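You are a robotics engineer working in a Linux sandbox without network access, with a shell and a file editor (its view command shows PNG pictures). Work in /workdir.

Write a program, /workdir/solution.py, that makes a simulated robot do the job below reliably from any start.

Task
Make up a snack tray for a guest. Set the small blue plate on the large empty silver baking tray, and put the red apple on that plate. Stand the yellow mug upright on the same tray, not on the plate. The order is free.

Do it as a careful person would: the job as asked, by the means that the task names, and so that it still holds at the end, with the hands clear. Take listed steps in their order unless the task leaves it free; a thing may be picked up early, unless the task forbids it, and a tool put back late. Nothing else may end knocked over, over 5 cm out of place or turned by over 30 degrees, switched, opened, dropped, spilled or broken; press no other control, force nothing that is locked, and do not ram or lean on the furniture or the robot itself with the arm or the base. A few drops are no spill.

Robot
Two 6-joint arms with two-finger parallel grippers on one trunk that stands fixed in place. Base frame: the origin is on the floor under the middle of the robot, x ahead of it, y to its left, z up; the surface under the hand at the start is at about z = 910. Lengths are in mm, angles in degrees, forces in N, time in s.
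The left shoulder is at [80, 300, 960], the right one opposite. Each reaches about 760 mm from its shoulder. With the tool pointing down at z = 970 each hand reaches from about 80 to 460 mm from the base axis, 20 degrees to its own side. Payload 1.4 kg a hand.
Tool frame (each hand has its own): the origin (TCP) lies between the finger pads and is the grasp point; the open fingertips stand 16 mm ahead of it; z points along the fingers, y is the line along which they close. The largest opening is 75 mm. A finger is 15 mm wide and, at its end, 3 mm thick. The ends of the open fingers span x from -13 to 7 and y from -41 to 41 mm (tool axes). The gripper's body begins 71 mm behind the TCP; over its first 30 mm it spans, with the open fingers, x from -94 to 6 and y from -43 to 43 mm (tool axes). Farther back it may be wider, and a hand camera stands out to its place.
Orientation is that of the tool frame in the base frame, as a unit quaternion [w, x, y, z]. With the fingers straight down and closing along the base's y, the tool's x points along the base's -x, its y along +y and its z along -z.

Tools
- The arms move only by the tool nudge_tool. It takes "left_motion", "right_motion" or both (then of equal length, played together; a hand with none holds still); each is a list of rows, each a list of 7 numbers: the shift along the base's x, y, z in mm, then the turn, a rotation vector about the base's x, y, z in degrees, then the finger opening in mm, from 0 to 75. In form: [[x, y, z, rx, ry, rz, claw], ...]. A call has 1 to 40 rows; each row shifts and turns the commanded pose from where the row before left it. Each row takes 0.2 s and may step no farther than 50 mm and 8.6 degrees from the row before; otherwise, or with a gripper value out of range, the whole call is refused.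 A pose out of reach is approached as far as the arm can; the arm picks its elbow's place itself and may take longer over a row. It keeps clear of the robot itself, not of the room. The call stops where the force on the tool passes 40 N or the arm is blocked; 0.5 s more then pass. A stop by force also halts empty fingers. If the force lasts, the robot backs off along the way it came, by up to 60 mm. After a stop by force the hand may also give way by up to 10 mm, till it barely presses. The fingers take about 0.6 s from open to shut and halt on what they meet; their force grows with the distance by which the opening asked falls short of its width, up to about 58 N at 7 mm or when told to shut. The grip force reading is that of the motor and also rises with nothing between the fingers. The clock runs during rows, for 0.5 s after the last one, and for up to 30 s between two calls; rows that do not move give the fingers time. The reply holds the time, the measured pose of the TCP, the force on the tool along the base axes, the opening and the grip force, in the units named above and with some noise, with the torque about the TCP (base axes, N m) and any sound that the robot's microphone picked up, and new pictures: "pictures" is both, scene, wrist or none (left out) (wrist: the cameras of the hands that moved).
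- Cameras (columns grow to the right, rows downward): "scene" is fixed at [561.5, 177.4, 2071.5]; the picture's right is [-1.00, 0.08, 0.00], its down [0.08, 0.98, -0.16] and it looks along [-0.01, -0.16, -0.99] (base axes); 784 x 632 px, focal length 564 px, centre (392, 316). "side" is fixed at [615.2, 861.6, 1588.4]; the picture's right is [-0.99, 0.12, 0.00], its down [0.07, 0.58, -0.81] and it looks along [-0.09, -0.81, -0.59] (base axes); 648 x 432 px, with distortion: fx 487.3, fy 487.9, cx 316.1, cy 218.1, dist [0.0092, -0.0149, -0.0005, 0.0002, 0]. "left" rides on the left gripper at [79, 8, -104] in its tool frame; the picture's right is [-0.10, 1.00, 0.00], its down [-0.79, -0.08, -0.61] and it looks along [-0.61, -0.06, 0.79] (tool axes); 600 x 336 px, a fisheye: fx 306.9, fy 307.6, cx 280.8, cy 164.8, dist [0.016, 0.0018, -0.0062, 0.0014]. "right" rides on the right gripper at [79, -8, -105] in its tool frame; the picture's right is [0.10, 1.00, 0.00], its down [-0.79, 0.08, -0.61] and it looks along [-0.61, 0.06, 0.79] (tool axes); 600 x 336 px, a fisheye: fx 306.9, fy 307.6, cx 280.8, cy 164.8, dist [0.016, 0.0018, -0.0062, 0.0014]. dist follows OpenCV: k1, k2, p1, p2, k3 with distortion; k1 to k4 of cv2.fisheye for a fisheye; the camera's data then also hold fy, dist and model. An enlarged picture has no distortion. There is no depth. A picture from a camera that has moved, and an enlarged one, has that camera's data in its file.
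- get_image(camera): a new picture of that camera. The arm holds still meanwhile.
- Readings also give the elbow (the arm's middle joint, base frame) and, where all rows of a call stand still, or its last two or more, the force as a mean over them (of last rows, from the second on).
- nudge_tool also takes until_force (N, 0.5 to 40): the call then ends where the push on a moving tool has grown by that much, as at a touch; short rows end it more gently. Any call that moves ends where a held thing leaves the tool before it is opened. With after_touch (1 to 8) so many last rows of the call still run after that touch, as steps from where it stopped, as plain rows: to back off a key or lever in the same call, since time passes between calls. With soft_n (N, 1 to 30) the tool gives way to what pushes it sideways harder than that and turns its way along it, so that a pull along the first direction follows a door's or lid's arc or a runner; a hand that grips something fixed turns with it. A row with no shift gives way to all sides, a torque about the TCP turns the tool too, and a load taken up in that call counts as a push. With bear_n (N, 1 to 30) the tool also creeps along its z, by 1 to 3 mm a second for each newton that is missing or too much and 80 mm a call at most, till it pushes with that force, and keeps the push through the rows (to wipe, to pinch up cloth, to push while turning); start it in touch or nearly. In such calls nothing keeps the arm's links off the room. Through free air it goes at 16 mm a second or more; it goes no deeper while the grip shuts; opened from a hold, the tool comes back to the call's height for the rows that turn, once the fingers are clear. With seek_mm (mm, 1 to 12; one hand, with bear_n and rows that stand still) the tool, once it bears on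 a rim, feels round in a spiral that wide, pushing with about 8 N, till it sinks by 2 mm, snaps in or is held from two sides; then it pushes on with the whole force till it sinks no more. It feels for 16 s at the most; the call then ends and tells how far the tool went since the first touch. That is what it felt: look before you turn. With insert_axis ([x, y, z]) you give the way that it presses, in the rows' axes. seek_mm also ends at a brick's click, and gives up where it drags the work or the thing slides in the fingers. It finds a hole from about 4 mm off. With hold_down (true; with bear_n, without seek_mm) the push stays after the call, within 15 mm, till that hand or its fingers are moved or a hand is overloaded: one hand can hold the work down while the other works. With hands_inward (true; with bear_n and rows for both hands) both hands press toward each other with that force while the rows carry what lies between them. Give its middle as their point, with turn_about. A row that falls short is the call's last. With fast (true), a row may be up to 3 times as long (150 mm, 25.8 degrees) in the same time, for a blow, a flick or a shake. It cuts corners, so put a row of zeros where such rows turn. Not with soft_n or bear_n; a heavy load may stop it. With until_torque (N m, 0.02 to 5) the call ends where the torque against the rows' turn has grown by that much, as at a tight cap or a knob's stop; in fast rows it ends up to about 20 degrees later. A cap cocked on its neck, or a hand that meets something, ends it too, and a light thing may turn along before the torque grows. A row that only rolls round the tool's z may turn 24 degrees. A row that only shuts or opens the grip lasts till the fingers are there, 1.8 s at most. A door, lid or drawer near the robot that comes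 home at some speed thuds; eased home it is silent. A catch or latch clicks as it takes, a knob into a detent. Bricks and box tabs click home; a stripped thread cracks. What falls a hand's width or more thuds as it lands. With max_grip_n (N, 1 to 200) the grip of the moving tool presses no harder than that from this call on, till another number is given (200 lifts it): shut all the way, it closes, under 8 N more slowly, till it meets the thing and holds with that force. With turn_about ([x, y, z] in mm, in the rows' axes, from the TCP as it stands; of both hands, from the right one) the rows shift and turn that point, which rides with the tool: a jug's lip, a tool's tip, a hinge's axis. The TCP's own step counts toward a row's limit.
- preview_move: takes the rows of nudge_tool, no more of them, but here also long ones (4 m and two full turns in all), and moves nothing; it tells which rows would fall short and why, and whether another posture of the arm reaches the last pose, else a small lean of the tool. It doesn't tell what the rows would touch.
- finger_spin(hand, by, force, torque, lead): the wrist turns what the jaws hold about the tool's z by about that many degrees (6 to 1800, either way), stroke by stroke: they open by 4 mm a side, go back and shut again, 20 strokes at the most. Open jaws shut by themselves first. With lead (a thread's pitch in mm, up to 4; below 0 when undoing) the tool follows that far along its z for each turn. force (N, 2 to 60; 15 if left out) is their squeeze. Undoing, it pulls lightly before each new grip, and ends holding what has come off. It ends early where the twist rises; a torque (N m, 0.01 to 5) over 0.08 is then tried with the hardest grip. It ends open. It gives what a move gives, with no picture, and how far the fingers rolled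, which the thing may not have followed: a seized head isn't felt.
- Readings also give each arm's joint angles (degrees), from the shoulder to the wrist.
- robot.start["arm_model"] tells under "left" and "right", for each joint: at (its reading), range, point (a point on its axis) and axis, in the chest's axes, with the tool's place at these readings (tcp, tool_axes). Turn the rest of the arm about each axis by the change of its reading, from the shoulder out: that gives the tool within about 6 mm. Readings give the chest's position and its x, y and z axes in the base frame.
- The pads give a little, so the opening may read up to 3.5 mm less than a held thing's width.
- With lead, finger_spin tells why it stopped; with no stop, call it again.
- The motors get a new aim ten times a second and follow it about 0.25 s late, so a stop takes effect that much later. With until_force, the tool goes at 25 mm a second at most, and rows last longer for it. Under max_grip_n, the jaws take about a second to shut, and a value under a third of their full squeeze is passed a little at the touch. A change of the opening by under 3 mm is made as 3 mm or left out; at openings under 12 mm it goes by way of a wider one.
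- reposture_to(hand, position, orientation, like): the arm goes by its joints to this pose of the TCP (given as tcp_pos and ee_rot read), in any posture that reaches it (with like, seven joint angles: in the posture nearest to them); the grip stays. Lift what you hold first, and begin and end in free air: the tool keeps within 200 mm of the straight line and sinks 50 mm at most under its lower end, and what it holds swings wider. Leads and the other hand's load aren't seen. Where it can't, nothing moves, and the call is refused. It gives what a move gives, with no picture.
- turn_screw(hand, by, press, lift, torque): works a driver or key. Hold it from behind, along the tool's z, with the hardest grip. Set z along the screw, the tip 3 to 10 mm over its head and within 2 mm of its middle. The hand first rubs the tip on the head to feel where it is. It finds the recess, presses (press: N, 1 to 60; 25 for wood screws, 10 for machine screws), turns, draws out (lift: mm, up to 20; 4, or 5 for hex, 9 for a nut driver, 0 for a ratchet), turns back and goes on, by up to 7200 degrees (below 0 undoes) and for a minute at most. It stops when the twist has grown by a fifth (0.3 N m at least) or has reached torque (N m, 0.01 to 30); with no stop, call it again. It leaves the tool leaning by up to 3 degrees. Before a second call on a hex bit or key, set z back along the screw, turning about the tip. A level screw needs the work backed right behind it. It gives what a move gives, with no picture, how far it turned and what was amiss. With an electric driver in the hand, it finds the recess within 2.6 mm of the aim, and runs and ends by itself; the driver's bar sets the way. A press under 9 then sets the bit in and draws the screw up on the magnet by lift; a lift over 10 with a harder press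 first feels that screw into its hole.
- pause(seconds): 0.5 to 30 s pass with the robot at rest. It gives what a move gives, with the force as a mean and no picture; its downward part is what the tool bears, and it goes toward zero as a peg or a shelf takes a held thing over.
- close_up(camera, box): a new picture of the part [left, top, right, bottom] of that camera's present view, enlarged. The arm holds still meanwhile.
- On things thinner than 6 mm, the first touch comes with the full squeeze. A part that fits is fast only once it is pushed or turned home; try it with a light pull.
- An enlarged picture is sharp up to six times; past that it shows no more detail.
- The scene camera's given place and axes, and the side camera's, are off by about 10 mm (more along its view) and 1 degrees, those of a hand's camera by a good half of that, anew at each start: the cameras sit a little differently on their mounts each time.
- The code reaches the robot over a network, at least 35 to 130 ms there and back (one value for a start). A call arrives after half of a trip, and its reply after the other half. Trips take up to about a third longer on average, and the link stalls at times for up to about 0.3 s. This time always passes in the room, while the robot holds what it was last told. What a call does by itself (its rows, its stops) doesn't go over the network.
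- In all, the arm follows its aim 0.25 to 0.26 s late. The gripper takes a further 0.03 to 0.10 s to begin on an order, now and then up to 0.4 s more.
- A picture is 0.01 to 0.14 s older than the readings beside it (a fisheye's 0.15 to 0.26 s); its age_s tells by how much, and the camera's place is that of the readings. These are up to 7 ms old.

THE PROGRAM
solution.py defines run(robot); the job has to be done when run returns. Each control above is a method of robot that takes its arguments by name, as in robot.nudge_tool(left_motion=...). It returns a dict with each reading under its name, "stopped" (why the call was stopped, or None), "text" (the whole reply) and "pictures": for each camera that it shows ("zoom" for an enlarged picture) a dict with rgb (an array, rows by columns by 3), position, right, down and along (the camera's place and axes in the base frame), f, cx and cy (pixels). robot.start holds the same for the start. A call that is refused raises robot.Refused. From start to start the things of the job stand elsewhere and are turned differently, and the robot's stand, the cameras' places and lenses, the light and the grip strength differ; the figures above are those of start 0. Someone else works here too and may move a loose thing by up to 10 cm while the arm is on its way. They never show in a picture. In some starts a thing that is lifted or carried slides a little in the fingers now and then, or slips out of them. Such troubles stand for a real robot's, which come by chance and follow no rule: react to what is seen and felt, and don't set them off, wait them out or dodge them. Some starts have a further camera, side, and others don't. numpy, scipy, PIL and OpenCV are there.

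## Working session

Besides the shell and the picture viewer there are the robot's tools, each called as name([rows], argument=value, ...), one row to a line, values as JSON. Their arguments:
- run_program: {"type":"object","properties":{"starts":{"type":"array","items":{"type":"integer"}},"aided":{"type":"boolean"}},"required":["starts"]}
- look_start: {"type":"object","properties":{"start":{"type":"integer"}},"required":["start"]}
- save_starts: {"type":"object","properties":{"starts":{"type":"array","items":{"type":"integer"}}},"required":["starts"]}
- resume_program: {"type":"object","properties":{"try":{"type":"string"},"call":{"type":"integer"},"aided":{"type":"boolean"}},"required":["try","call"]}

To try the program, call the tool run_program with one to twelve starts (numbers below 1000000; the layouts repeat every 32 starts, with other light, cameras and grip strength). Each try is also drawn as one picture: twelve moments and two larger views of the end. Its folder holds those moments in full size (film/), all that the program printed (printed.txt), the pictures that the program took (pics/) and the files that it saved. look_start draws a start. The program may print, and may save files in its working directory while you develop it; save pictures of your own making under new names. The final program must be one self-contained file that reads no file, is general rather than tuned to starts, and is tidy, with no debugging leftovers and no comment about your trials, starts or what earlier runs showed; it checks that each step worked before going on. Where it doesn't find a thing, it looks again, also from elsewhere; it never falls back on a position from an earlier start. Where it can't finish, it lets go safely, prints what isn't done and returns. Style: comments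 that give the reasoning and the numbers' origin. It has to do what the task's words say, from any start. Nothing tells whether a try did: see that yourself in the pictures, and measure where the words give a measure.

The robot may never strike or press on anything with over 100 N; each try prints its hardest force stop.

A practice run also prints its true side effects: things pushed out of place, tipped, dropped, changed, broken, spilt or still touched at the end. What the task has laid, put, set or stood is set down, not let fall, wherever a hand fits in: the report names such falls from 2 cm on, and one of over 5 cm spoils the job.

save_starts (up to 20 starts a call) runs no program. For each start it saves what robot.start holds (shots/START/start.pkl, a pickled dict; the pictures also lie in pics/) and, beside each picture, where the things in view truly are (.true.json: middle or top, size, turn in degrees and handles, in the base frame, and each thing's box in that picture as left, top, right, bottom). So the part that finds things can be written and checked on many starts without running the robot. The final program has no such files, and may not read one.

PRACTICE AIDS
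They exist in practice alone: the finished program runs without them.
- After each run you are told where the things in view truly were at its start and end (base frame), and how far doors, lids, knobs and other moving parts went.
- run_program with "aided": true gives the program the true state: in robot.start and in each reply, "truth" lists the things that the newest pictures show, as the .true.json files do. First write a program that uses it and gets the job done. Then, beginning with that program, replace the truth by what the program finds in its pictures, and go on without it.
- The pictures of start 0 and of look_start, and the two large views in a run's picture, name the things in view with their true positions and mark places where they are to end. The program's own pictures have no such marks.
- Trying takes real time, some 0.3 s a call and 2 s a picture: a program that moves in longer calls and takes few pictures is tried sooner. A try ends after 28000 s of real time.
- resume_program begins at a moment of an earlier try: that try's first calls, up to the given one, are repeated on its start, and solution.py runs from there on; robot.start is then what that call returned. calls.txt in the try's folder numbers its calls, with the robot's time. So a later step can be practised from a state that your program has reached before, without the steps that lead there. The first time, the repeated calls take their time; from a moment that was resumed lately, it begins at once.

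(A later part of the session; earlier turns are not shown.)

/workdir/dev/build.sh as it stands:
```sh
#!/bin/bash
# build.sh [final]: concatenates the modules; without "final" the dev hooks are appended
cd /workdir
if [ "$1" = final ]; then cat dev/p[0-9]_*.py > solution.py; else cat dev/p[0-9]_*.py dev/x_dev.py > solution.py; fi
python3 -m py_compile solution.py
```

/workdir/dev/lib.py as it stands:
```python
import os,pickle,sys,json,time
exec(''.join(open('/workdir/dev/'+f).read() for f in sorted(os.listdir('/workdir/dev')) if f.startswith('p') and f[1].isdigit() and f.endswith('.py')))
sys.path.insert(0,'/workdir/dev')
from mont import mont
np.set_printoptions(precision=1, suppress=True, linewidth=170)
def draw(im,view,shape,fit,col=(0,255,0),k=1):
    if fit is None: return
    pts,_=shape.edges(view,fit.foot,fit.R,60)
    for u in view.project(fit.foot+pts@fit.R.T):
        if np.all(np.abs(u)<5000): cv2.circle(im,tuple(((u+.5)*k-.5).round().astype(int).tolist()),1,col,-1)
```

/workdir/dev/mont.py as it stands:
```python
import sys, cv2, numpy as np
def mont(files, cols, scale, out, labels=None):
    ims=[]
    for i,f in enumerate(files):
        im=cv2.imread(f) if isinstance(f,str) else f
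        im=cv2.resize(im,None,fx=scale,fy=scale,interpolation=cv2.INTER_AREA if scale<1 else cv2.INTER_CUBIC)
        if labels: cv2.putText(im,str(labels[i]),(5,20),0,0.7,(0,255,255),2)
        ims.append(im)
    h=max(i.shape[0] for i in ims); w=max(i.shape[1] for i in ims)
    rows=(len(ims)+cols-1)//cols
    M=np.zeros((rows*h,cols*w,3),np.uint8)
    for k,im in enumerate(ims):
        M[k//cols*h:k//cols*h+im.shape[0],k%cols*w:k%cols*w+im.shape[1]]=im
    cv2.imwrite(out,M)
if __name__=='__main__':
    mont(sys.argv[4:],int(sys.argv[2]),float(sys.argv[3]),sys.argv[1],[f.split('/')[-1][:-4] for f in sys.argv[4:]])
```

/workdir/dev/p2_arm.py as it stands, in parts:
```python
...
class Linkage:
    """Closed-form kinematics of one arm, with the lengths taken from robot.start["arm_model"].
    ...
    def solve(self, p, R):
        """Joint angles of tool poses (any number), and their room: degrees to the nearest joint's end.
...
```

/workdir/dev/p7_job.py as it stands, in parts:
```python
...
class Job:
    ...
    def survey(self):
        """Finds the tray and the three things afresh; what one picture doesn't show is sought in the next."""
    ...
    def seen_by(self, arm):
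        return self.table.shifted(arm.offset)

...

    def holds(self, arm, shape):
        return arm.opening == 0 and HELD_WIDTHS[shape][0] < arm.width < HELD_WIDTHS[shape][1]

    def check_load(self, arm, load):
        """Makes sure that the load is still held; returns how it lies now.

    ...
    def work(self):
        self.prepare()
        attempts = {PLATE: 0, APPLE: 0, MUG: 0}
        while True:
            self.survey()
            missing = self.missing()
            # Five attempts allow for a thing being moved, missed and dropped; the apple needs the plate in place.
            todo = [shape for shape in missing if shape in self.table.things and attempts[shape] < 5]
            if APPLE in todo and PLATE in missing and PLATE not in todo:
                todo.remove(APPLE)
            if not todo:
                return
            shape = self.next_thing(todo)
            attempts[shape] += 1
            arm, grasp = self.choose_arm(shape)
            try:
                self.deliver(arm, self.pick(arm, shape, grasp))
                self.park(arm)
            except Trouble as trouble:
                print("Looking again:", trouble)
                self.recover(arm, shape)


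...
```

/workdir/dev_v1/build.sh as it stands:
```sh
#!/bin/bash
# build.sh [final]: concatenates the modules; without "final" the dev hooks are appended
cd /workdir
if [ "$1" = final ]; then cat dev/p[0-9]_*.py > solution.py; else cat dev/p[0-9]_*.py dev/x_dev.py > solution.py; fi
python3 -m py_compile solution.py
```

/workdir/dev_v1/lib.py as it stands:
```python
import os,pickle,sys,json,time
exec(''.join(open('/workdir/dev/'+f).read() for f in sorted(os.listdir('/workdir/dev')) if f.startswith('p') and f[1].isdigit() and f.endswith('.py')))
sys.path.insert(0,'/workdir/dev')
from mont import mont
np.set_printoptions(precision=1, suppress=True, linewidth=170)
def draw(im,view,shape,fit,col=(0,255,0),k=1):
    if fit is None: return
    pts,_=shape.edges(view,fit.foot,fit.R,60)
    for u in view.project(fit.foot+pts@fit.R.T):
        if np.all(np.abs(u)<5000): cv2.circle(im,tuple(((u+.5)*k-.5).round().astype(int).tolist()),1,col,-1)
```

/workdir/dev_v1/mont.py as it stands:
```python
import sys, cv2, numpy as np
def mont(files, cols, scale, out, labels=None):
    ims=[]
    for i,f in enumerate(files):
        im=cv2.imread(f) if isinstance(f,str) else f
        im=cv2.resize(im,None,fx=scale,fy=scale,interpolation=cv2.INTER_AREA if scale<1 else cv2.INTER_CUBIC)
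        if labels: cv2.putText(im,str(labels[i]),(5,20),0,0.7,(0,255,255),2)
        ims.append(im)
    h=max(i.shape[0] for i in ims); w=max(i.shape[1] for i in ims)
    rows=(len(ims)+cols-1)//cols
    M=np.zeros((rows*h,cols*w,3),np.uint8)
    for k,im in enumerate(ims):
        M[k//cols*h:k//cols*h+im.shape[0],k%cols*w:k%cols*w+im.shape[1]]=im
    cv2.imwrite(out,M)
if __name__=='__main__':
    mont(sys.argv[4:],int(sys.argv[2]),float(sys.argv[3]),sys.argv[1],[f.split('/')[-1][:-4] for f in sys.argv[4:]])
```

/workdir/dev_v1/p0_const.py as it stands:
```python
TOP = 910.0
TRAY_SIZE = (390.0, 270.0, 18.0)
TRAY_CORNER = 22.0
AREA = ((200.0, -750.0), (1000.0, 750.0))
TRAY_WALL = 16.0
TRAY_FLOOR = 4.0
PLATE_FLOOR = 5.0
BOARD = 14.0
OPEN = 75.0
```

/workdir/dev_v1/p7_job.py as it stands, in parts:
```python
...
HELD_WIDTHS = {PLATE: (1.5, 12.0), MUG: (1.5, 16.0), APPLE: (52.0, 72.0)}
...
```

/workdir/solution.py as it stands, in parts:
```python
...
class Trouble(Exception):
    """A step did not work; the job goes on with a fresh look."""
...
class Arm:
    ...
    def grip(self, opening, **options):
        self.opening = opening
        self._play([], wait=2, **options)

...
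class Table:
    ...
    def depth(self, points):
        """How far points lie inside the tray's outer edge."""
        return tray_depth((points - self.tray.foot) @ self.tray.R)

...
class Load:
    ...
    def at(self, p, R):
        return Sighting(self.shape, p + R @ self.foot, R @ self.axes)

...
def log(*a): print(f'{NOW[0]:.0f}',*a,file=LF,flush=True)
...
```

```bash
cd /workdir; python3 - <<'E'
def sub(f,a,b):
    s=open('dev/'+f).read(); assert s.count(a)==1,(f,a,s.count(a)); open('dev/'+f,'w').write(s.replace(a,b))
J='p7_job.py'
sub(J,'''    def holds(self, arm, shape):
        return arm.opening == 0 and HELD_WIDTHS[shape][0] < arm.width < HELD_WIDTHS[shape][1]
''','''    def holds(self, arm, shape):
        """Whether the thing is in the fingers. Where its loss ends a move, they haven't yet had the time to shut."""
        lost = "left the tool" in (arm.reply["stopped"] or "")
        return arm.opening == 0 and not lost and HELD_WIDTHS[shape][0] < arm.width < HELD_WIDTHS[shape][1]
''')
sub(J,'''            self.survey()
            missing = self.missing()
''','''            self.survey()
            if not self.missing():      # it has to last: an apple that is still rolling shows in a second look
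                self.robot.pause(seconds=2)
                self.survey()
            missing = self.missing()
''')
E
cat > dev/x_drop.py <<'E'

# ---- drop test ----
_deliver=Job.deliver
DROPPED=set()
def deliver(job,arm,load):
    rng=np.random.default_rng(int(job.robot.start['pictures']['scene']['rgb'].sum())+len(DROPPED))
    old=arm.follow
    if load.shape not in DROPPED:
        DROPPED.add(load.shape); depth=rng.uniform(-60,60); log('DROP planned',load.shape.name,round(depth))
        def follow(poses,learn=True):
            t=job.seen_by(arm)
            ks=[k for k,q in enumerate(poses) if t.depth(load.at(*q).foot)>depth]
            if not ks: return old(poses,learn)
            del arm.follow
            old(poses[:ks[0]+1]); arm.grip(min(75,arm.width+14)); arm.grip(0.0)
            log('DROPPED',load.shape.name,arm.p,arm.width); raise Trouble('dropped')
        arm.follow=follow
    return _deliver(job,arm,load)
Job.deliver=deliver
E
dev/build.sh; cat dev/x_drop.py >> solution.py
```

```text
(no output)
```

run_program(starts=[130,133,137,139,148,152], aided=true)

```text
start 130: the program ran to its end; ended at 309 s after 214 calls; force stops 0; side effects: none; picture: runs/016_start130/film.png
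truly, at the start (base frame, mm): small plate middle [571.0, -424.0, 934.0], turned -117.0 degrees; baking tray middle [580.0, 20.0, 919.0], turned -180.0 degrees; eating apple middle [713.0, 282.0, 940.0], turned 2.0 degrees; mug middle [458.0, 321.0, 956.0], turned -90.0 degrees; granite worktop saver middle [580.0, -400.0, 917.0], turned -178.0 degrees; crockery cupboard left door middle [394.0, 262.0, 498.0], turned to 0.0 degrees (shut 0.0, open 100.0); sink cupboard left door middle [132.0, -612.0, 498.0], turned to 0.0 degrees (shut 0.0, open 84.0)
truly, at the end (base frame, mm): small plate middle [607.0, 40.0, 924.0], turned -55.0 degrees; baking tray middle [580.0, 20.0, 919.0], turned 180.0 degrees; eating apple middle [607.0, 48.0, 949.0], turned -39.0 degrees; mug middle [469.0, -17.0, 960.0], turned -122.0 degrees; granite worktop saver middle [580.0, -400.0, 917.0], turned -178.0 degrees
truly, parts that move: crockery cupboard left door turns from 0 (shut) to 100 (open) degrees: 0 at the start, 0 to 0 on the way, 0 at the end; sink cupboard left door turns from 0 (shut) to 84 (open) degrees: 0 at the start, 0 to 0 on the way, 0 at the end
Looking again: dropped
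Looking again: dropped
Looking again: dropped
The snack tray is made up.

start 133: the program ran to its end; ended at 357 s after 235 calls; force stops 0; side effects: none; picture: runs/016_start133/film.png
truly, at the start (base frame, mm): small plate middle [514.0, -345.0, 934.0], turned -165.0 degrees; baking tray middle [574.0, 45.0, 919.0], turned -93.0 degrees; eating apple middle [637.0, 393.0, 940.0], turned -114.0 degrees; mug middle [507.0, 353.0, 956.0], turned 150.0 degrees; granite worktop saver middle [580.0, -400.0, 917.0], turned -178.0 degrees; crockery cupboard left door middle [394.0, 262.0, 498.0], turned to 0.0 degrees (shut 0.0, open 100.0); sink cupboard left door middle [132.0, -612.0, 498.0], turned to 0.0 degrees (shut 0.0, open 84.0); wrapped biscuit middle [663.0, -268.0, 937.0], turned -160.0 degrees; wrapped biscuit middle [665.0, -265.0, 928.0], turned -120.0 degrees
truly, at the end (base frame, mm): small plate middle [611.0, 120.0, 924.0], turned -126.0 degrees; baking tray middle [574.0, 45.0, 919.0], turned -93.0 degrees; eating apple middle [618.0, 124.0, 949.0], turned 156.0 degrees; mug middle [517.0, 48.0, 960.0], turned 107.0 degrees; granite worktop saver middle [580.0, -400.0, 917.0], turned -178.0 degrees
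truly, parts that move: crockery cupboard left door turns from 0 (shut) to 100 (open) degrees: 0 at the start, 0 to 0 on the way, 0 at the end; sink cupboard left door turns from 0 (shut) to 84 (open) degrees: 0 at the start, 0 to 0 on the way, 0 at the end; pan cupboard drawer slides from 0 (shut) to 400 (open) mm: 0 at the start, 0 to 0 on the way, 0 at the end
Looking again: dropped
Looking again: the left arm stopped: out of reach
Looking again: the left arm stopped: out of reach
While backing off: the left arm stopped: out of reach
While backing off: the left arm stopped: out of reach
Looking again: the apple has moved
Looking again: dropped
The snack tray is made up.

start 137: the program ran to its end; ended at 370 s after 247 calls; force stops 0; side effects: keeper tipped; picture: runs/016_start137/film.png
truly, at the start (base frame, mm): small plate middle [508.0, -397.0, 934.0], turned 128.0 degrees; baking tray middle [525.0, 95.0, 919.0], turned 85.0 degrees; eating apple middle [783.0, 256.0, 940.0], turned 80.0 degrees; mug middle [553.0, 442.0, 956.0], turned 21.0 degrees; granite worktop saver middle [580.0, -350.0, 917.0], turned -178.0 degrees; crockery cupboard left door middle [394.0, 312.0, 498.0], turned to 0.0 degrees (shut 0.0, open 100.0); sink cupboard left door middle [132.0, -562.0, 498.0], turned to 0.0 degrees (shut 0.0, open 84.0)
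truly, at the end (base frame, mm): small plate middle [548.0, 176.0, 924.0], turned -170.0 degrees; baking tray middle [525.0, 95.0, 919.0], turned 85.0 degrees; eating apple middle [553.0, 172.0, 949.0], turned -126.0 degrees; mug middle [482.0, 35.0, 960.0], turned -40.0 degrees; granite worktop saver middle [580.0, -350.0, 917.0], turned -178.0 degrees
truly, parts that move: crockery cupboard left door turns from 0 (shut) to 100 (open) degrees: 0 at the start, 0 to 0 on the way, 0 at the end; sink cupboard left door turns from 0 (shut) to 84 (open) degrees: 0 at the start, 0 to 0 on the way, 0 at the end
Looking again: the right arm stopped: stopped in row 2 (right hand): the held thing left the tool; the commanded pose is now the measured one
Looking again: dropped
Looking again: the apple has moved
Looking again: the mug has moved
Looking again: dropped
The snack tray is made up.

start 139: the program ran to its end; ended at 219 s after 151 calls; force stops 0; side effects: keeper tipped; mug was let fall 4 cm into its place; picture: runs/016_start139/film.png
truly, at the start (base frame, mm): small plate middle [543.0, -421.0, 934.0], turned 26.0 degrees; baking tray middle [595.0, 27.0, 919.0], turned 17.0 degrees; eating apple middle [671.0, 269.0, 940.0], turned 10.0 degrees; mug middle [468.0, 435.0, 956.0], turned 177.0 degrees; granite worktop saver middle [580.0, -400.0, 917.0], turned -178.0 degrees; crockery cupboard left door middle [394.0, 262.0, 498.0], turned to 0.0 degrees (shut 0.0, open 100.0); sink cupboard left door middle [132.0, -612.0, 498.0], turned to 0.0 degrees (shut 0.0, open 84.0)
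truly, at the end (base frame, mm): small plate middle [634.0, 62.0, 924.0], turned 84.0 degrees; baking tray middle [595.0, 27.0, 919.0], turned 17.0 degrees; eating apple middle [629.0, 41.0, 951.0], turned -73.0 degrees; mug middle [460.0, 60.0, 960.0], turned 142.0 degrees; granite worktop saver middle [580.0, -400.0, 917.0], turned -178.0 degrees
truly, parts that move: crockery cupboard left door turns from 0 (shut) to 100 (open) degrees: 0 at the start, 0 to 0 on the way, 0 at the end; sink cupboard left door turns from 0 (shut) to 84 (open) degrees: 0 at the start, 0 to 0 on the way, 0 at the end
Looking again: dropped
Looking again: dropped
Looking again: dropped
The snack tray is made up.

start 148: the program ran to its end; ended at 291 s after 209 calls; force stops 0; side effects: keeper tipped; picture: runs/016_start148/film.png
truly, at the start (base frame, mm): small plate middle [514.0, -251.0, 934.0], turned 118.0 degrees; baking tray middle [608.0, 87.0, 919.0], turned 12.0 degrees; eating apple middle [581.0, 346.0, 940.0], turned 120.0 degrees; mug middle [434.0, 456.0, 956.0], turned -105.0 degrees; granite worktop saver middle [580.0, -350.0, 917.0], turned -178.0 degrees; wrapped biscuit middle [663.0, -218.0, 937.0], turned -160.0 degrees; wrapped biscuit middle [665.0, -215.0, 928.0], turned -120.0 degrees; crockery cupboard left door middle [394.0, 312.0, 498.0], turned to 0.0 degrees (shut 0.0, open 100.0); crockery cupboard right door middle [394.0, -204.0, 498.0], turned to 0.0 degrees (shut 0.0, open 88.0)
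truly, at the end (base frame, mm): small plate middle [650.0, 117.0, 924.0], turned 143.0 degrees; baking tray middle [608.0, 87.0, 919.0], turned 12.0 degrees; eating apple middle [661.0, 115.0, 949.0], turned 159.0 degrees; mug middle [493.0, 72.0, 960.0], turned -144.0 degrees; granite worktop saver middle [580.0, -350.0, 917.0], turned -178.0 degrees
truly, parts that move: crockery cupboard left door turns from 0 (shut) to 100 (open) degrees: 0 at the start, 0 to 0 on the way, 0 at the end; crockery cupboard right door turns from 0 (shut) to 88 (open) degrees: 0 at the start, 0 to 0 on the way, 0 at the end
Looking again: dropped
Looking again: dropped
Looking again: dropped
The snack tray is made up.

start 152: the program ran to its end; ended at 275 s after 180 calls; force stops 0; side effects: mug tipped; keeper tipped; mug was dropped, not set down; mug was let fall 5 cm into its place; picture: runs/016_start152/film.png
truly, at the start (base frame, mm): small plate middle [490.0, -287.0, 934.0], turned -4.0 degrees; baking tray middle [624.0, 85.0, 919.0], turned -177.0 degrees; eating apple middle [738.0, 310.0, 940.0], turned -118.0 degrees; mug middle [426.0, 322.0, 956.0], turned 20.0 degrees; granite worktop saver middle [580.0, -350.0, 917.0], turned -178.0 degrees; wrapped biscuit middle [663.0, -218.0, 937.0], turned -160.0 degrees; wrapped biscuit middle [665.0, -215.0, 928.0], turned -120.0 degrees; crockery cupboard right door middle [394.0, -204.0, 498.0], turned to 0.0 degrees (shut 0.0, open 88.0)
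truly, at the end (base frame, mm): small plate middle [650.0, 61.0, 924.0], turned 32.0 degrees; baking tray middle [624.0, 85.0, 919.0], turned -177.0 degrees; eating apple middle [654.0, 56.0, 951.0], turned 144.0 degrees; mug middle [509.0, 245.0, 950.0], turned 44.0 degrees; granite worktop saver middle [580.0, -350.0, 917.0], turned -178.0 degrees
truly, parts that move: crockery cupboard right door turns from 0 (shut) to 88 (open) degrees: 0 at the start, 0 to 0 on the way, 0 at the end
Looking again: dropped
Looking again: dropped
Looking again: dropped
Not done: the mug does not stand on the tray.
```

```bash
cd /workdir; for s in 130 133 137 139 148 152; do echo "== $s"; grep -E "DROPPED|TROUBLE|locate apple|SURVEY" runs/016_start$s/log.txt | sed -E 's/ d \[.*(T\[)/ \1/; s/tray \[[^|]*//' | awk '/locate apple/{ if ($NF!=p) print; p=$NF; next} {print}' | cut -c1-150 | grep -A3 -E "DROPPED apple" | head -5; done; grep -B12 -A10 "out of reach" runs/016_start133/log.txt | cut -c1-200 | head -60
```

```text
== 130
246 DROPPED apple [687.  209.5 994.3] 0.0
246 TROUBLE dropped
254 v32 SURVEY | plate [600.5  19.3 914. ] m0.91 | mug [469.5 -19.1 914. ] m0.87 h-120 | apple [682.2 197.4 910. ] m1.00 clutter 131
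263  v33 locate apple [694.2 214.6 920. ] T[685. 220. 940.] tilt0 yaw-7
== 133
293 DROPPED apple [618.3 275.8 972.8] 0.0
293 TROUBLE dropped
300 v36 SURVEY | plate [608.  117.1 914. ] m0.89 | mug [521.7  27.6 914. ] m0.60 h110 | apple [599.6 275.7 910. ] m1.00 clutter 142
311  v37 locate apple [604.  283.8 905.4] T[606. 278. 940.] tilt0 yaw-141
== 137
152 DROPPED apple [ 712.3  234.9 1032.4] 0.0
152 TROUBLE dropped
160 v21 SURVEY | plate [539.9 184.6 914. ] m1.00 | mug [524.5 447.5 910. ] m0.94 h20 | apple [778.7 302.8 910. ] m1.00 clutter 143
174  v22 locate apple [818.3 278.4 925.3] T[789. 297. 940.] tilt180 yaw-130
== 139
162 DROPPED apple [659.2 118.8 986.1] 0.0
162 TROUBLE dropped
169 v20 SURVEY | plate [638.1  53.8 914. ] m0.92 | mug [489.7 432.1 910. ] m0.87 h180 | apple [628.9  33.  919. ] m1.00 clutter 134
207 DROPPED mug [ 459.2   33.9 1036.7] 0.0
== 148
143 DROPPED apple [617.2 241.1 994.9] 0.0
143 TROUBLE dropped
150 v20 SURVEY | plate [674.  125.6 914. ] m0.98 | mug [456.6 480.5 910. ] m0.94 h-100 | apple [634.7 273.7 910. ] m1.00 clutter 82
160  v21 locate apple [616.1 259.7 923.9] T[614. 262. 940.] tilt51 yaw121
== 152
146 DROPPED apple [710.3 223.9 997.4] 0.0
146 TROUBLE dropped
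154 v20 SURVEY | plate [648.4  55.1 914. ] m0.91 | mug [404.7 310.8 910. ] m0.93 h20 | apple [696.2 286.  910. ] m1.00 clutter 123
165  v21 locate apple [704.5 288.9 903.2] T[697. 291. 942.] tilt125 yaw165
133  v17 locate mug [519.2 352.4 899.6] d [  3.9  10.9 -10.4] up [ 2.  -2.5] m0.88 v0.74 tool [ 49.5  47.2 132.5] w39.9 T[522.6 344.  956. ] tilt0 yaw150
133    offset [  3.9  10.9 -10.4] 
133 PLAN left mug mug_first True cost 0.22 0.64 tilt 34.0 yaw 6 y [-0.1  1.   0. ]
137  v18 locate mug [519.4 351.9 902.1] d [ 0.2 -0.5  2.4] up [ 1.9 -2.9] m0.83 v0.80 tool [ 38.5  37.8 104. ] w39.9 T[522.6 344.  956. ] tilt0 yaw150
140  v19 locate mug [521.9 351.1 901.9] d [ 2.5 -0.8 -0.1] up [ 2.4 -2.5] m0.84 v0.78 tool [25.6 37.3 74.1] w39.9 T[522.6 344.  956. ] tilt0 yaw150
140    offset [ 6.6  9.6 -8.1] 
142    settle [ 514.7  306.2 1021.1] err [ 2.5 -0.8  2.5] [ 0.1 -0.6 -0.1] sag [ 0.1 -0.1 -0.2  0.  -0.  -0. ]
146    grip 0.0 8.6 50.6 [525.4 309.1 977.2]
151  v20 locate mug [520.6 350.3 929.5] d [-0.5  0.9  3.4] up [ 2.8 -3.6] m0.78 v0.61 tool [12.6 37.5 25.5] w8.6 T[519.2 343.1 981. ] tilt2 yaw154
151 DROP planned mug 42
154    move 10 to [ 514.6  200.6 1024.9] tilt 32.0 err [-0.7 -2.3  3.6] zmax 1025.0
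154  v21 locate mug NONE T[ 517.8  232.4 1006. ] tilt2 yaw140
158    TEXT ["left hand out of reach, approached as far as the arm can: row 1 (row 1: the arm can't take that pose from this posture; short by 0.0 mm and 3.0 degrees)"]
158 TROUBLE the left arm stopped: out of reach
159    grip 40.0 39.7 0.1 [ 504.7  157.5 1023.3]
165    move 15 to [ 222.8  394.  1064.2] tilt 41.0 err [12.6 -4.6 13.4] zmax 1141.0
165 v22 SURVEY tray [573.1  41.  910. ] -91 m0.87 | plate [607.5 116.8 914. ] m0.89 | mug [494.4 189.5 914. ] m0.60 h140 | apple [627.2 389.5 910. ] m1.00 clutter 142
165 PLAN left mug mug_first True cost 0.36 0.69 tilt 38.0 yaw -13 y [0.2 1.  0. ]
174    move 12 to [ 463.5  168.7 1081.4] tilt 37.0 err [ 6.3 26.3  6.2] zmax 1106.0
177  v23 locate mug [499.6 202.7 902.9] d [-1.3  3.7 -3. ] up [ 1.  -2.6] m0.94 v0.57 tool [ 62.2  12.5 127.9] w39.7 T[500.2 192.7 960. ] tilt0 yaw137
177    offset [  5.2  13.3 -11.1] 
177 PLAN left mug mug_first True cost 0.22 0.64 tilt 34.0 yaw -12 y [0.2 1.  0. ]
183    settle [ 467.1  164.5 1058.9] err [ 4.5 -1.3  9.5] [-0.5 -1.7 -0.3] sag [ 0.  -3.8  7.  -3.8 -0.1 -0.5]
184  v24 locate mug [500.1 205.3 906.8] d [0.5 2.6 3.8] up [ 1.3 -2.9] m0.85 v0.76 tool [ 49.6  40.8 108.7] w39.7 T[500.2 192.7 960. ] tilt0 yaw137
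186    settle [ 478.3  165.8 1026.1] err [ 4.1 -0.8  4.4] [-0.4 -0.9 -0.2] sag [-0.1 -3.5  7.  -3.8  0.1 -0.4]
187  v25 locate mug [503.  203.  907.1] d [ 2.9 -2.3  0.3] up [ 1.3 -2.9] m0.80 v0.78 tool [32.4 36.2 73.8] w39.7 T[500.2 192.7 960. ] tilt0 yaw137
187    offset [ 8.7 13.5 -6.9] 
194    grip 0.0 8.4 51.4 [491.1 161.5 985.4]
200  v26 locate mug [508.2 199.8 941.2] d [2.2 0.1 2. ] up [ 2.8 -3.9] m0.79 v0.63 tool [11.3 38.5 30.9] w8.4 T[502.  189.7 993. ] tilt2 yaw141
202    move 9 to [ 497.7   76.4 1033.3] tilt 32.0 err [ 6.4 -1.2  7.1] zmax 1033.0
203  v27 locate mug [532.3 103.3 962. ] d [ 4.7 -3.8 -0.6] up [-0.  -0.1] m0.79 v0.64 tool [ 7.5 38.1 33.9] w8.4 T[ 519.6  101.4 1014. ] tilt1 yaw126
203    bearings [ 8.7 13.5 -6.9]
207    TEXT ["left hand out of reach, approached as far as the arm can: row 6 (row 6: the arm can't take that pose from this posture; short by 8.0 mm and 2.0 degrees)"]
207 TROUBLE the left arm stopped: out of reach
207   LOWER to [ 500.5   13.  1000.1] tilt 35.0 yaw -41
219      down [1059.0, 1047.7, 1036.8, 1030.5, 1025.1, 1020.0, 1012.2, 1008.6, 1002.3, 995.7, 988.5, 988.1, 987.8]
221    TEXT ["left hand out of reach, approached as far as the arm can: row 1 (row 1: the arm can't take that pose from this posture; short by 0.0 mm and 3.0 degrees)"]
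221 TROUBLE the left arm stopped: out of reach
222    TEXT ["left hand out of reach, approached as far as the arm can: row 3 (row 3: the arm can't take that pose from this posture; short by 13.0 mm and 0.0 degrees)"]
222 TROUBLE the left arm stopped: out of reach
222 SIDE VIEW
230    move 17 to [ 222.8  394.  1064.2] tilt 34.0 err [ 1.1 -4.2  4.6] zmax 1123.0
230 v28 SURVEY tray [573.8  40.8 910. ] -91 m0.81 | plate [608.2 116.9 914. ] m0.78 | apple [627.  389.3 910. ] m1.00 | mug [520.4  27.6 914. ] m0.79 h-35 clutter 144
230 PLAN left apple mug_first False cost 0.44 0.44 tilt 52.0 yaw 10 y [-0.2  1.   0. ]
237    move 14 to [ 565.2  390.3 1008.6] tilt 52.0 err [-0.1 14.7 -2. ] zmax 1096.0
240  v29 locate apple [644.6 392.6 891.9] d [  8.9 -10.2 -11.3] up [-0. -0.] m0.96 v0.83 tool [ 19.3 -25.8 112.3] w75.0 T[637. 393. 940.] tilt0 yaw-114
240    offset [ 17.6   3.3 -18.1] 
240 PLAN left apple mug_first False cost 0.44 0.44 tilt 52.0 yaw 9 y [-0.2  1.   0. ]
245    settle [573.9 381.4 977.3] err [-1.3  0.3 -3.3] [0.4 0.4 0. ] sag [ 0.4  0.3  0.3  0.4 -0.2 -0.3]
246  v30 locate apple NONE T[610. 456. 940.] tilt0 yaw-110
```

View /workdir/runs/016_start148/film.png

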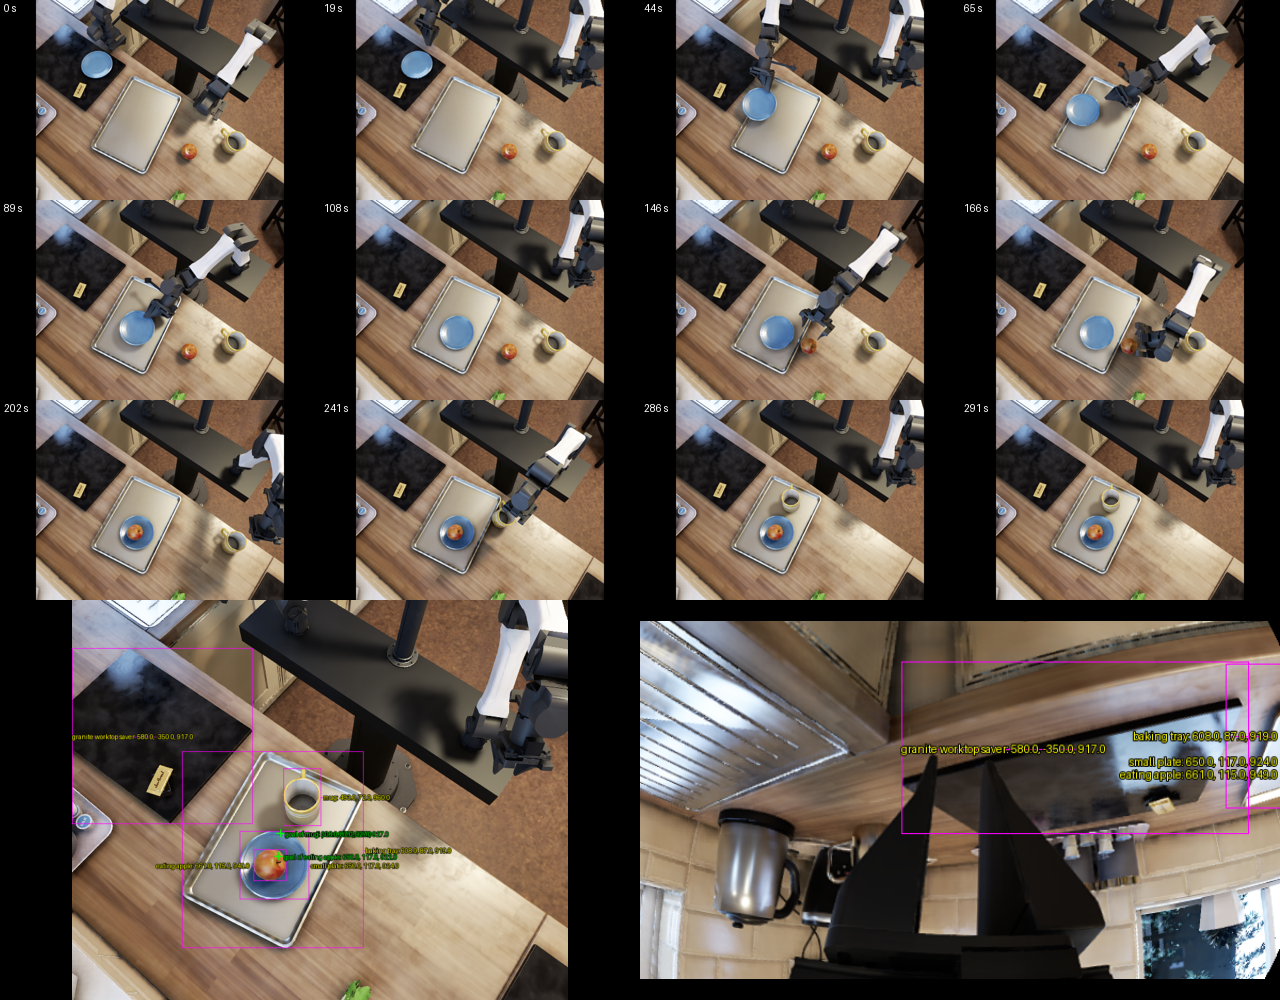

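```bash
cd /workdir; sed -n '/DROPPED plate/,/v17 locate/p' runs/016_start133/log.txt | cut -c1-170 | grep -v "locate\|offset"; grep -B4 -A4 "left the tool" runs/016_start137/log.txt | cut -c1-200; python3 - <<'E'
exec(open('/workdir/dev/lib.py').read())
L=pickle.load(open('/workdir/runs/016_start133/log.pkl','rb'))
st=pickle.load(open('/workdir/shots/5/start.pkl','rb')); lk=Linkage(st['arm_model']['left'],np.array(st['chest position']))
print(lk.low,lk.high)
for e in L:
    if 17<=e['n']<=27: print(e['n'],lk.solve(e['p'],e['R']))
E
grep -n " s " runs/016_start133/calls.txt | awk '$2>150 && $2<160'
```

```text
50 DROPPED plate [ 481.3 -157.2  993.8] 0.0
50 TROUBLE dropped
51    grip 20.0 19.9 0.1 [ 481.5 -157.   994.4]
58    move 15 to [ 222.7 -393.7 1064.2] tilt 33.0 err [-0.7  0.5  0.7] zmax 1064.0
58 v7 SURVEY tray [573.4  40.4 910. ] -91 m0.80 | plate [ 563.7 -162.4  910. ] m1.00 | mug [514.7 341.6 910. ] m0.62 h155 | apple [627.1 389.3 910. ] m1.00 clutter 144
58 PLAN right plate mug_first True cost 0.03 0.26 tilt 60.0 yaw 17 y [0.5 0.1 0.9]
66    move 17 to [ 411.5 -188.   998.2] tilt 59.0 err [-1.3  3.  -3.1] zmax 1065.0
69 PLAN right plate mug_first True cost 0.03 0.29 tilt 60.0 yaw 17 y [0.5 0.1 0.9]
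83    grip 0.0 3.6 50.4 [ 487.3 -167.6  949.7]
89    move 9 to [501.5 -83.6 993.5] tilt 61.0 err [ 0.8 -0.3  1.3] zmax 994.0
93    move 9 to [516.5   2.1 977. ] tilt 60.0 err [-0.6 -1.  -0.8] zmax 986.0
94    bearings [-6.7  9.  22.5]
98    move 8 to [533.6  86.5 977. ] tilt 59.0 err [-0.1 -0.1 -0.6] zmax 977.0
99    bearings [-4.4  6.5 22.5]
102   LOWER to [534.7  84.9 957.7] tilt 59.0 yaw 39
111      down [976.9, 969.1, 965.1, 957.5, 951.9, 946.3, 943.1, 940.9, 939.6, 938.6]
112    grip 20.0 19.5 0.0 [540.6  88.4 939.7]
120    move 21 to [ 222.7 -393.7 1064.2] tilt 34.0 err [-1.5 -0.9  3.5] zmax 1073.0
120 v16 SURVEY tray [573.3  40.5 910. ] -91 m0.88 | plate [597.7 123.4 914. ] m0.90 | mug [515.3 341.5 910. ] m0.63 h155 | apple [627.2 389.4 910. ] m1.00 clutter 142
120 PLAN left mug mug_first True cost 0.36 0.69 tilt 38.0 yaw 5 y [-0.1  1.   0. ]
130    move 10 to [ 489.2  300.9 1085.5] tilt 37.0 err [-4.5 -0.8 -5.1] zmax 1106.0
44    move 11 to [ 455.2 -247.6  949.9] tilt 59.0 err [ 1.  -2.  -0.3] zmax 957.0
44  v6 locate plate [ 526.4 -250.3  926.2] d [ 0.2  0.2 -0. ] up [1.5 4.5] m1.00 v0.60 tool [-0.8 31.5 63.4] w4.0 T[ 525. -252.  944.] tilt5 yaw145
47    move 9 to [ 465.4 -146.4  969.7] tilt 59.0 err [-0.1  0.6 -0.3] zmax 970.0
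48    grip 18.0 18.0 0.3 [ 469.4 -143.8  977.5]
50    TEXT ['stopped in row 2 (right hand): the held thing left the tool; the commanded pose is now the measured one']
50 TROUBLE the right arm stopped: stopped in row 2 (right hand): the held thing left the tool; the commanded pose is now the measured one
51    grip 20.0 20.0 0.1 [ 471.2 -143.3  981. ]
58    move 16 to [ 222.3 -393.8 1064.4] tilt 33.0 err [ 1.3 -0.2 -2.5] zmax 1064.0
58 v7 SURVEY tray [515.7 102.5 910. ] 85 m0.88 | plate [ 531.3 -127.9  910. ] m0.84 | mug [524.5 447.5 910. ] m0.97 h20 | apple [772.8 264.7 910. ] m1.00 clutter 142
58 PLAN right plate mug_first False cost 0.03 0.04 tilt 60.0 yaw 19 y [0.5 0.2 0.9]
[-140.   -88.    19.8  -88.   -88.  -118. ] [140. 118. 175.  88.  88. 118.]
17 (array([-0.8, 12.6, 72.3, 58.4,  3.2, -4.2]), np.float64(29.59596167655144))
18 (array([-1.4, 20.9, 65.6, 61.9,  6.6, -5.2]), np.float64(24.96785213222313))
19 (array([-1.1, 20.4, 74.1, 53.6,  6.5, -4.9]), np.float64(33.93676136513554))
20 (array([-0.3, 24.2, 72.8, 52. ,  5. , -4.6]), np.float64(32.50754741451249))
21 (array([-13.3,  24.1,  67.3,  56.4,   3.1,  -4.3]), np.float64(26.605610324817604))
23 (array([-14.7,  11.9,  71.7,  58.8,   1.3,  -1.9]), np.float64(29.223623172598366))
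24 (array([-20.2,  17. ,  68.4,  60.9,   6. ,  -4.9]), np.float64(27.148262281368524))
25 (array([-19.4,  18. ,  75.5,  53.6,   5.6,  -4.3]), np.float64(34.416527412815064))
26 (array([-19.2,  24.5,  68.3,  57.4,   5. ,  -4.6]), np.float64(27.718541920374633))
27 (array([-26.7,  35.1,  47.5,  65.2,  -0.7,   0.9]), np.float64(10.116664366004613))
105:105 150.6 s nudge_tool
106:106 153.6 s nudge_tool
107:107 154.4 s nudge_tool
108:108 156.4 s nudge_tool
109:109 157.9 s nudge_tool
110:110 159.1 s nudge_tool
```

```bash
cd /workdir; ls; ls dev; cat dev/build.sh; wc -l dev/p*.py
```

```text
__pycache__
dev
dev_v1
pics
runs
shots
solution.py
start0
view
build.sh
col.py
lib.py
manh.py
mont.py
p0_const.py
p1_geom.py
p2_arm.py
p3_motion.py
p4_vision.py
p5_hand.py
p6_plan.py
p7_job.py
summ.py
t_cal.py
t_kin.py
t_lag.py
t_log.py
t_pic.py
t_plan.py
t_scene.py
tips.py
tips2.py
x_base.py
x_dev.py
x_drop.py
x_log.py
#!/bin/bash
# build.sh [final]: concatenates the modules; without "final" the dev hooks are appended
cd /workdir
if [ "$1" = final ]; then cat dev/p[0-9]_*.py > solution.py; else cat dev/p[0-9]_*.py dev/x_dev.py > solution.py; fi
python3 -m py_compile solution.py
   24 dev/p0_const.py
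  127 dev/p1_geom.py
   85 dev/p2_arm.py
  129 dev/p3_motion.py
  263 dev/p4_vision.py
   68 dev/p5_hand.py
  292 dev/p6_plan.py
  364 dev/p7_job.py
 1352 total
```

```bash
cd /workdir; cat dev/p0_const.py dev/p1*.py dev/p2*.py
```

```text
"""Makes up a snack tray: the blue plate on the baking tray, the apple on the plate, the mug beside it.

The scene camera gives the layout, to within a few centimetres. Each grasp is then steered by the hand's own
camera, which measures the thing against the fingers, so that the errors of the arm's readings drop out. Things
are carried low and in short stretches, with a look after each, and are set down by feel. After every attempt
the arm leaves the view and a new survey decides what is still to do; the same loop takes up a thing that was
moved or has slipped. Lengths are in mm and angles in degrees, in the base frame unless stated.
"""
import cv2
import numpy as np
from scipy import ndimage, optimize
from scipy.spatial.transform import Rotation

TOP = 910.0                                     # height of the worktop, from the robot's description
AREA = ((200.0, -750.0), (1000.0, 750.0))       # the part of it that the two arms can reach, with a margin
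OPEN = 75.0                                     # the fingers' largest opening

# Measured sizes of the things.
TRAY_SIZE = (390.0, 270.0, 18.0)
TRAY_CORNER = 22.0      # radius of the tray's corners
TRAY_WALL = 16.0        # from its outer edge to its flat floor
TRAY_FLOOR = 4.0        # height of that floor over the worktop
PLATE_FLOOR = 5.0       # height of the plate's flat middle over its foot
BOARD = 14.0            # thickness of the dark stone board

UP = np.array([0.0, 0.0, 1.0])


def unit(v):
    return v / np.linalg.norm(v, axis=-1, keepdims=True)


def turn(vector_deg):
    """Rotation matrix of a rotation vector in degrees."""
    return Rotation.from_rotvec(vector_deg, degrees=True).as_matrix()


def turn_between(a, b):
    """Rotation vector (degrees, base axes) that takes orientation a to b."""
    return Rotation.from_matrix(b @ a.T).as_rotvec(degrees=True)


def heading(degrees):
    """Level unit vector(s) at this angle from the base's x."""
    a = np.radians(degrees)
    return np.stack([np.cos(a), np.sin(a), np.zeros_like(a)], axis=-1)


def bearing(v):
    return np.degrees(np.arctan2(v[1], v[0]))


def wrap(degrees):
    return (degrees + 180.0) % 360.0 - 180.0


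def tool_axes(yaw, tilt, roll):
    """Tool orientation: fingers tilted from straight down toward `yaw`, then rolled about themselves."""
    down = np.diag([-1.0, 1.0, -1.0])
    return (turn(np.multiply.outer(yaw, UP)) @ turn(np.multiply.outer(tilt, [0, -1, 0])) @ down
            @ turn(np.multiply.outer(roll, UP)))


def combinations(*values):
    """Every combination of the given values, as flat arrays."""
    return [g.ravel() for g in np.meshgrid(*values, indexing="ij")]


def between(a, b, t):
    """The pose a fraction t of the way from pose a to pose b."""
    return a[0] + t * (b[0] - a[0]), turn(t * turn_between(a[1], b[1])) @ a[1]


def stacked(poses):
    """A list of poses as one array of places and one of orientations."""
    return tuple(np.array(part) for part in zip(*poses))


def apart(a, b):
    """Level distance between points."""
    return np.linalg.norm((a - b)[..., :2], axis=-1)


class View:
    """A picture with its camera model; points are in the base frame."""

    def __init__(self, picture):
        self.rgb = np.ascontiguousarray(picture["rgb"])
        self.height, self.width = self.rgb.shape[:2]
        self.position = np.array(picture["position"], float)
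        self.axes = np.column_stack([picture[k] for k in ("right", "down", "along")]).astype(float)
        self.f = np.array([picture["f"], picture.get("fy", picture["f"])], float)
        self.centre = np.array([picture["cx"], picture["cy"]], float)
        self.model = picture.get("model")
        self.dist = np.array(picture.get("dist", np.zeros(5)), float)
        self.hidden = np.zeros((self.height, self.width), np.uint8)    # where the robot's own hand is
        # Ratios of the colour channels hardly change with shade; the 8 keeps the grain of dark parts quiet.
        logs = np.log(cv2.GaussianBlur(self.rgb.astype(np.float32), (0, 0), 0.8) + 8)
        self.light = logs.mean(axis=2)
        self.red = logs[..., 0] - logs[..., 1]
        self.warm = logs[..., 1] - logs[..., 2]

    def _fisheye(self, angle):
        a2 = angle * angle
        k = self.dist
        return angle * (1 + a2 * (k[0] + a2 * (k[1] + a2 * (k[2] + a2 * k[3]))))

    def _radial(self, r2):
        return 1 + r2 * (self.dist[0] + r2 * self.dist[1])

    def project(self, points):
        c = (np.asarray(points, float) - self.position) @ self.axes
        if self.model == "fisheye":
            r = np.maximum(np.hypot(c[..., 0], c[..., 1]), 1e-9)
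            xy = c[..., :2] * (self._fisheye(np.arctan2(r, c[..., 2])) / r)[..., None]
        else:
            xy = c[..., :2] / np.maximum(c[..., 2:], 1e-6)
            xy = xy * self._radial(np.minimum((xy * xy).sum(-1), 2.0))[..., None]
        return xy * self.f + self.centre

    def rays(self, pixels):
        xy = (np.asarray(pixels, float) - self.centre) / self.f
        r = np.maximum(np.linalg.norm(xy, axis=-1), 1e-9)
        if self.model == "fisheye":
            angle = r.copy()
            for _ in range(4):
                angle = angle + r - self._fisheye(angle)
            c = np.concatenate([xy * (np.sin(angle) / r)[..., None], np.cos(angle)[..., None]], -1)
        else:
            xy = xy / self._radial(r * r)[..., None]
            c = unit(np.concatenate([xy, np.ones_like(r)[..., None]], -1))
        return c @ self.axes.T

    def on_level(self, pixels, z):
        """Where the rays through these pixels meet the level plane at height z."""
        d = self.rays(pixels)
        return self.position + d * ((z - self.position[2]) / np.minimum(d[..., 2:], -1e-3))

    def shows(self, pixels):
        """Which pixel positions lie within the picture and are not behind the hand."""
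        u, v = np.round(pixels[..., 0]).astype(int), np.round(pixels[..., 1]).astype(int)
        within = (u >= 2) & (v >= 2) & (u < self.width - 2) & (v < self.height - 2)
        return within & (self.hidden[np.where(within, v, 0), np.where(within, u, 0)] == 0)

    def pixels_per_mm(self, point):
        return self.f[0] / np.linalg.norm(point - self.position)


def sample(image, pixels):
    """Bilinear values of an image at pixel positions of any shape."""
    return ndimage.map_coordinates(image, [pixels[..., 1], pixels[..., 0]], order=1, mode="nearest")


class Trouble(Exception):
    """A step did not work; the job goes on with a fresh look."""


class Linkage:
    """Closed-form kinematics of one arm, with the lengths taken from robot.start["arm_model"].

    Angles: swing about the upright, shoulder, elbow, wrist pitch, wrist yaw (0 in the arm's plane), roll.
    """

    def __init__(self, model, chest):
        swing, shoulder, _, elbow, pitch, yaw, _ = np.array(model["point"]) + chest
        axes = np.array(model["tool_axes"])
        tcp = np.array(model["tcp"]) + chest
        self.foot = np.array([swing[0], swing[1], shoulder[2]])
        self.shoulder_out = np.linalg.norm((shoulder - swing)[:2])
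        self.upper = np.linalg.norm(elbow - shoulder)
        self.fore = np.linalg.norm(pitch - elbow)
        # The wrist's middle is where the yaw axis passes the pitch joint most closely.
        yaw_axis = unit(np.array(model["axis"][5]))
        wrist = yaw + yaw_axis * ((pitch - yaw) @ yaw_axis)
        self.drop = np.linalg.norm(wrist - pitch)
        self.tcp_from_wrist = axes @ (tcp - wrist) * [1, 0, 1]
        bend = np.degrees(np.arccos(unit(elbow - shoulder) @ unit(pitch - elbow)))
        self.straight = model["at"][3] - bend
        ranges = np.array(model["range"], float)[[0, 1, 3, 4, 5, 6]]
        ranges[0] = [-140, 140]               # what the swing has both ways, whichever way its reading counts
        ranges[2, 0] = self.straight + 6      # the elbow must not pass through straight and fold downward
        ranges[4] -= 90
        self.low, self.high = ranges.T

    def solve(self, p, R):
        """Joint angles of tool poses (any number), and their room: degrees to the nearest joint's end.

        Near full stretch the elbow turns far for a millimetre, so there 2 mm of reach count as a degree.
        """
        wrist = p - R @ self.tcp_from_wrist - self.foot
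        swing = np.arctan2(wrist[..., 1], wrist[..., 0])
        out = heading(np.degrees(swing))
        left = np.cross(UP, out)
        x, z = R[..., 0], R[..., 2]
        yaw = np.arcsin(np.clip((z * left).sum(-1), -1, 1))
        pitch = np.arctan2((z * out).sum(-1), z[..., 2]) % (2 * np.pi)
        r = np.hypot(wrist[..., 0], wrist[..., 1]) - self.drop * np.sin(pitch) - self.shoulder_out
        h = wrist[..., 2] - self.drop * np.cos(pitch)
        d = np.hypot(r, h)
        a, b = self.upper, self.fore
        shoulder = np.arctan2(r, h) - np.arccos(np.clip((a * a + d * d - b * b) / (2 * a * d), -1, 1))
        bend = np.arccos(np.clip((d * d - a * a - b * b) / (2 * a * b), -1, 1))
        elbow = bend + np.radians(self.straight)
        x0 = np.cross(left, np.sin(pitch)[..., None] * out + np.cos(pitch)[..., None] * UP)
        roll = np.arctan2((x * np.cross(z, x0)).sum(-1), (x * x0).sum(-1))
        q = np.degrees(np.stack(np.broadcast_arrays(swing, shoulder, elbow, pitch - shoulder - elbow, yaw, roll), -1))
        return q, np.minimum(np.minimum(q - self.low, self.high - q).min(-1), (a + b - 2 - d) / 2)

    def joints(self, q):
        """Places of the elbow, the pitch joint and the wrist's middle."""
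        out = heading(q[..., 0])

        def link(degrees):
            a = np.radians(degrees)[..., None]
            return np.sin(a) * out + np.cos(a) * UP

        elbow = self.foot + self.shoulder_out * out + self.upper * link(q[..., 1])
        pitch = elbow + self.fore * link(q[..., 1] + q[..., 2] - self.straight)
        return elbow, pitch, pitch + self.drop * link(q[..., 1:4].sum(-1))

    def pose(self, q):
        """Tool pose of one set of joint angles."""
        q = np.asarray(q, float)
        R = tool_axes(q[0], 180 - q[1:4].sum(), 0) @ turn([-q[4], 0, 0]) @ turn([0, 0, q[5]])
        return self.joints(q)[2] + R @ self.tcp_from_wrist, R

    def nearest(self, p, R):
        """This pose, or the nearest within reach at the same height: drawn toward the shoulder and tilted outward."""
        if self.solve(p, R)[1] >= 1:
            return p, R
        out = heading(bearing(p - self.foot))
        draw, tilt = combinations(np.arange(0, 121, 2.0), np.arange(0, 41, 2.0))
        ps, Rs = p - draw[:, None] * out, turn(tilt[:, None] * np.cross(out, UP)) @ R
        # Tilting swings the camera down, and a load with it, so it counts for more than drawing back.
        best = np.argmin(draw + 6 * tilt + 200 * np.maximum(1 - self.solve(ps, Rs)[1], 0))
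        return ps[best], Rs[best]
```

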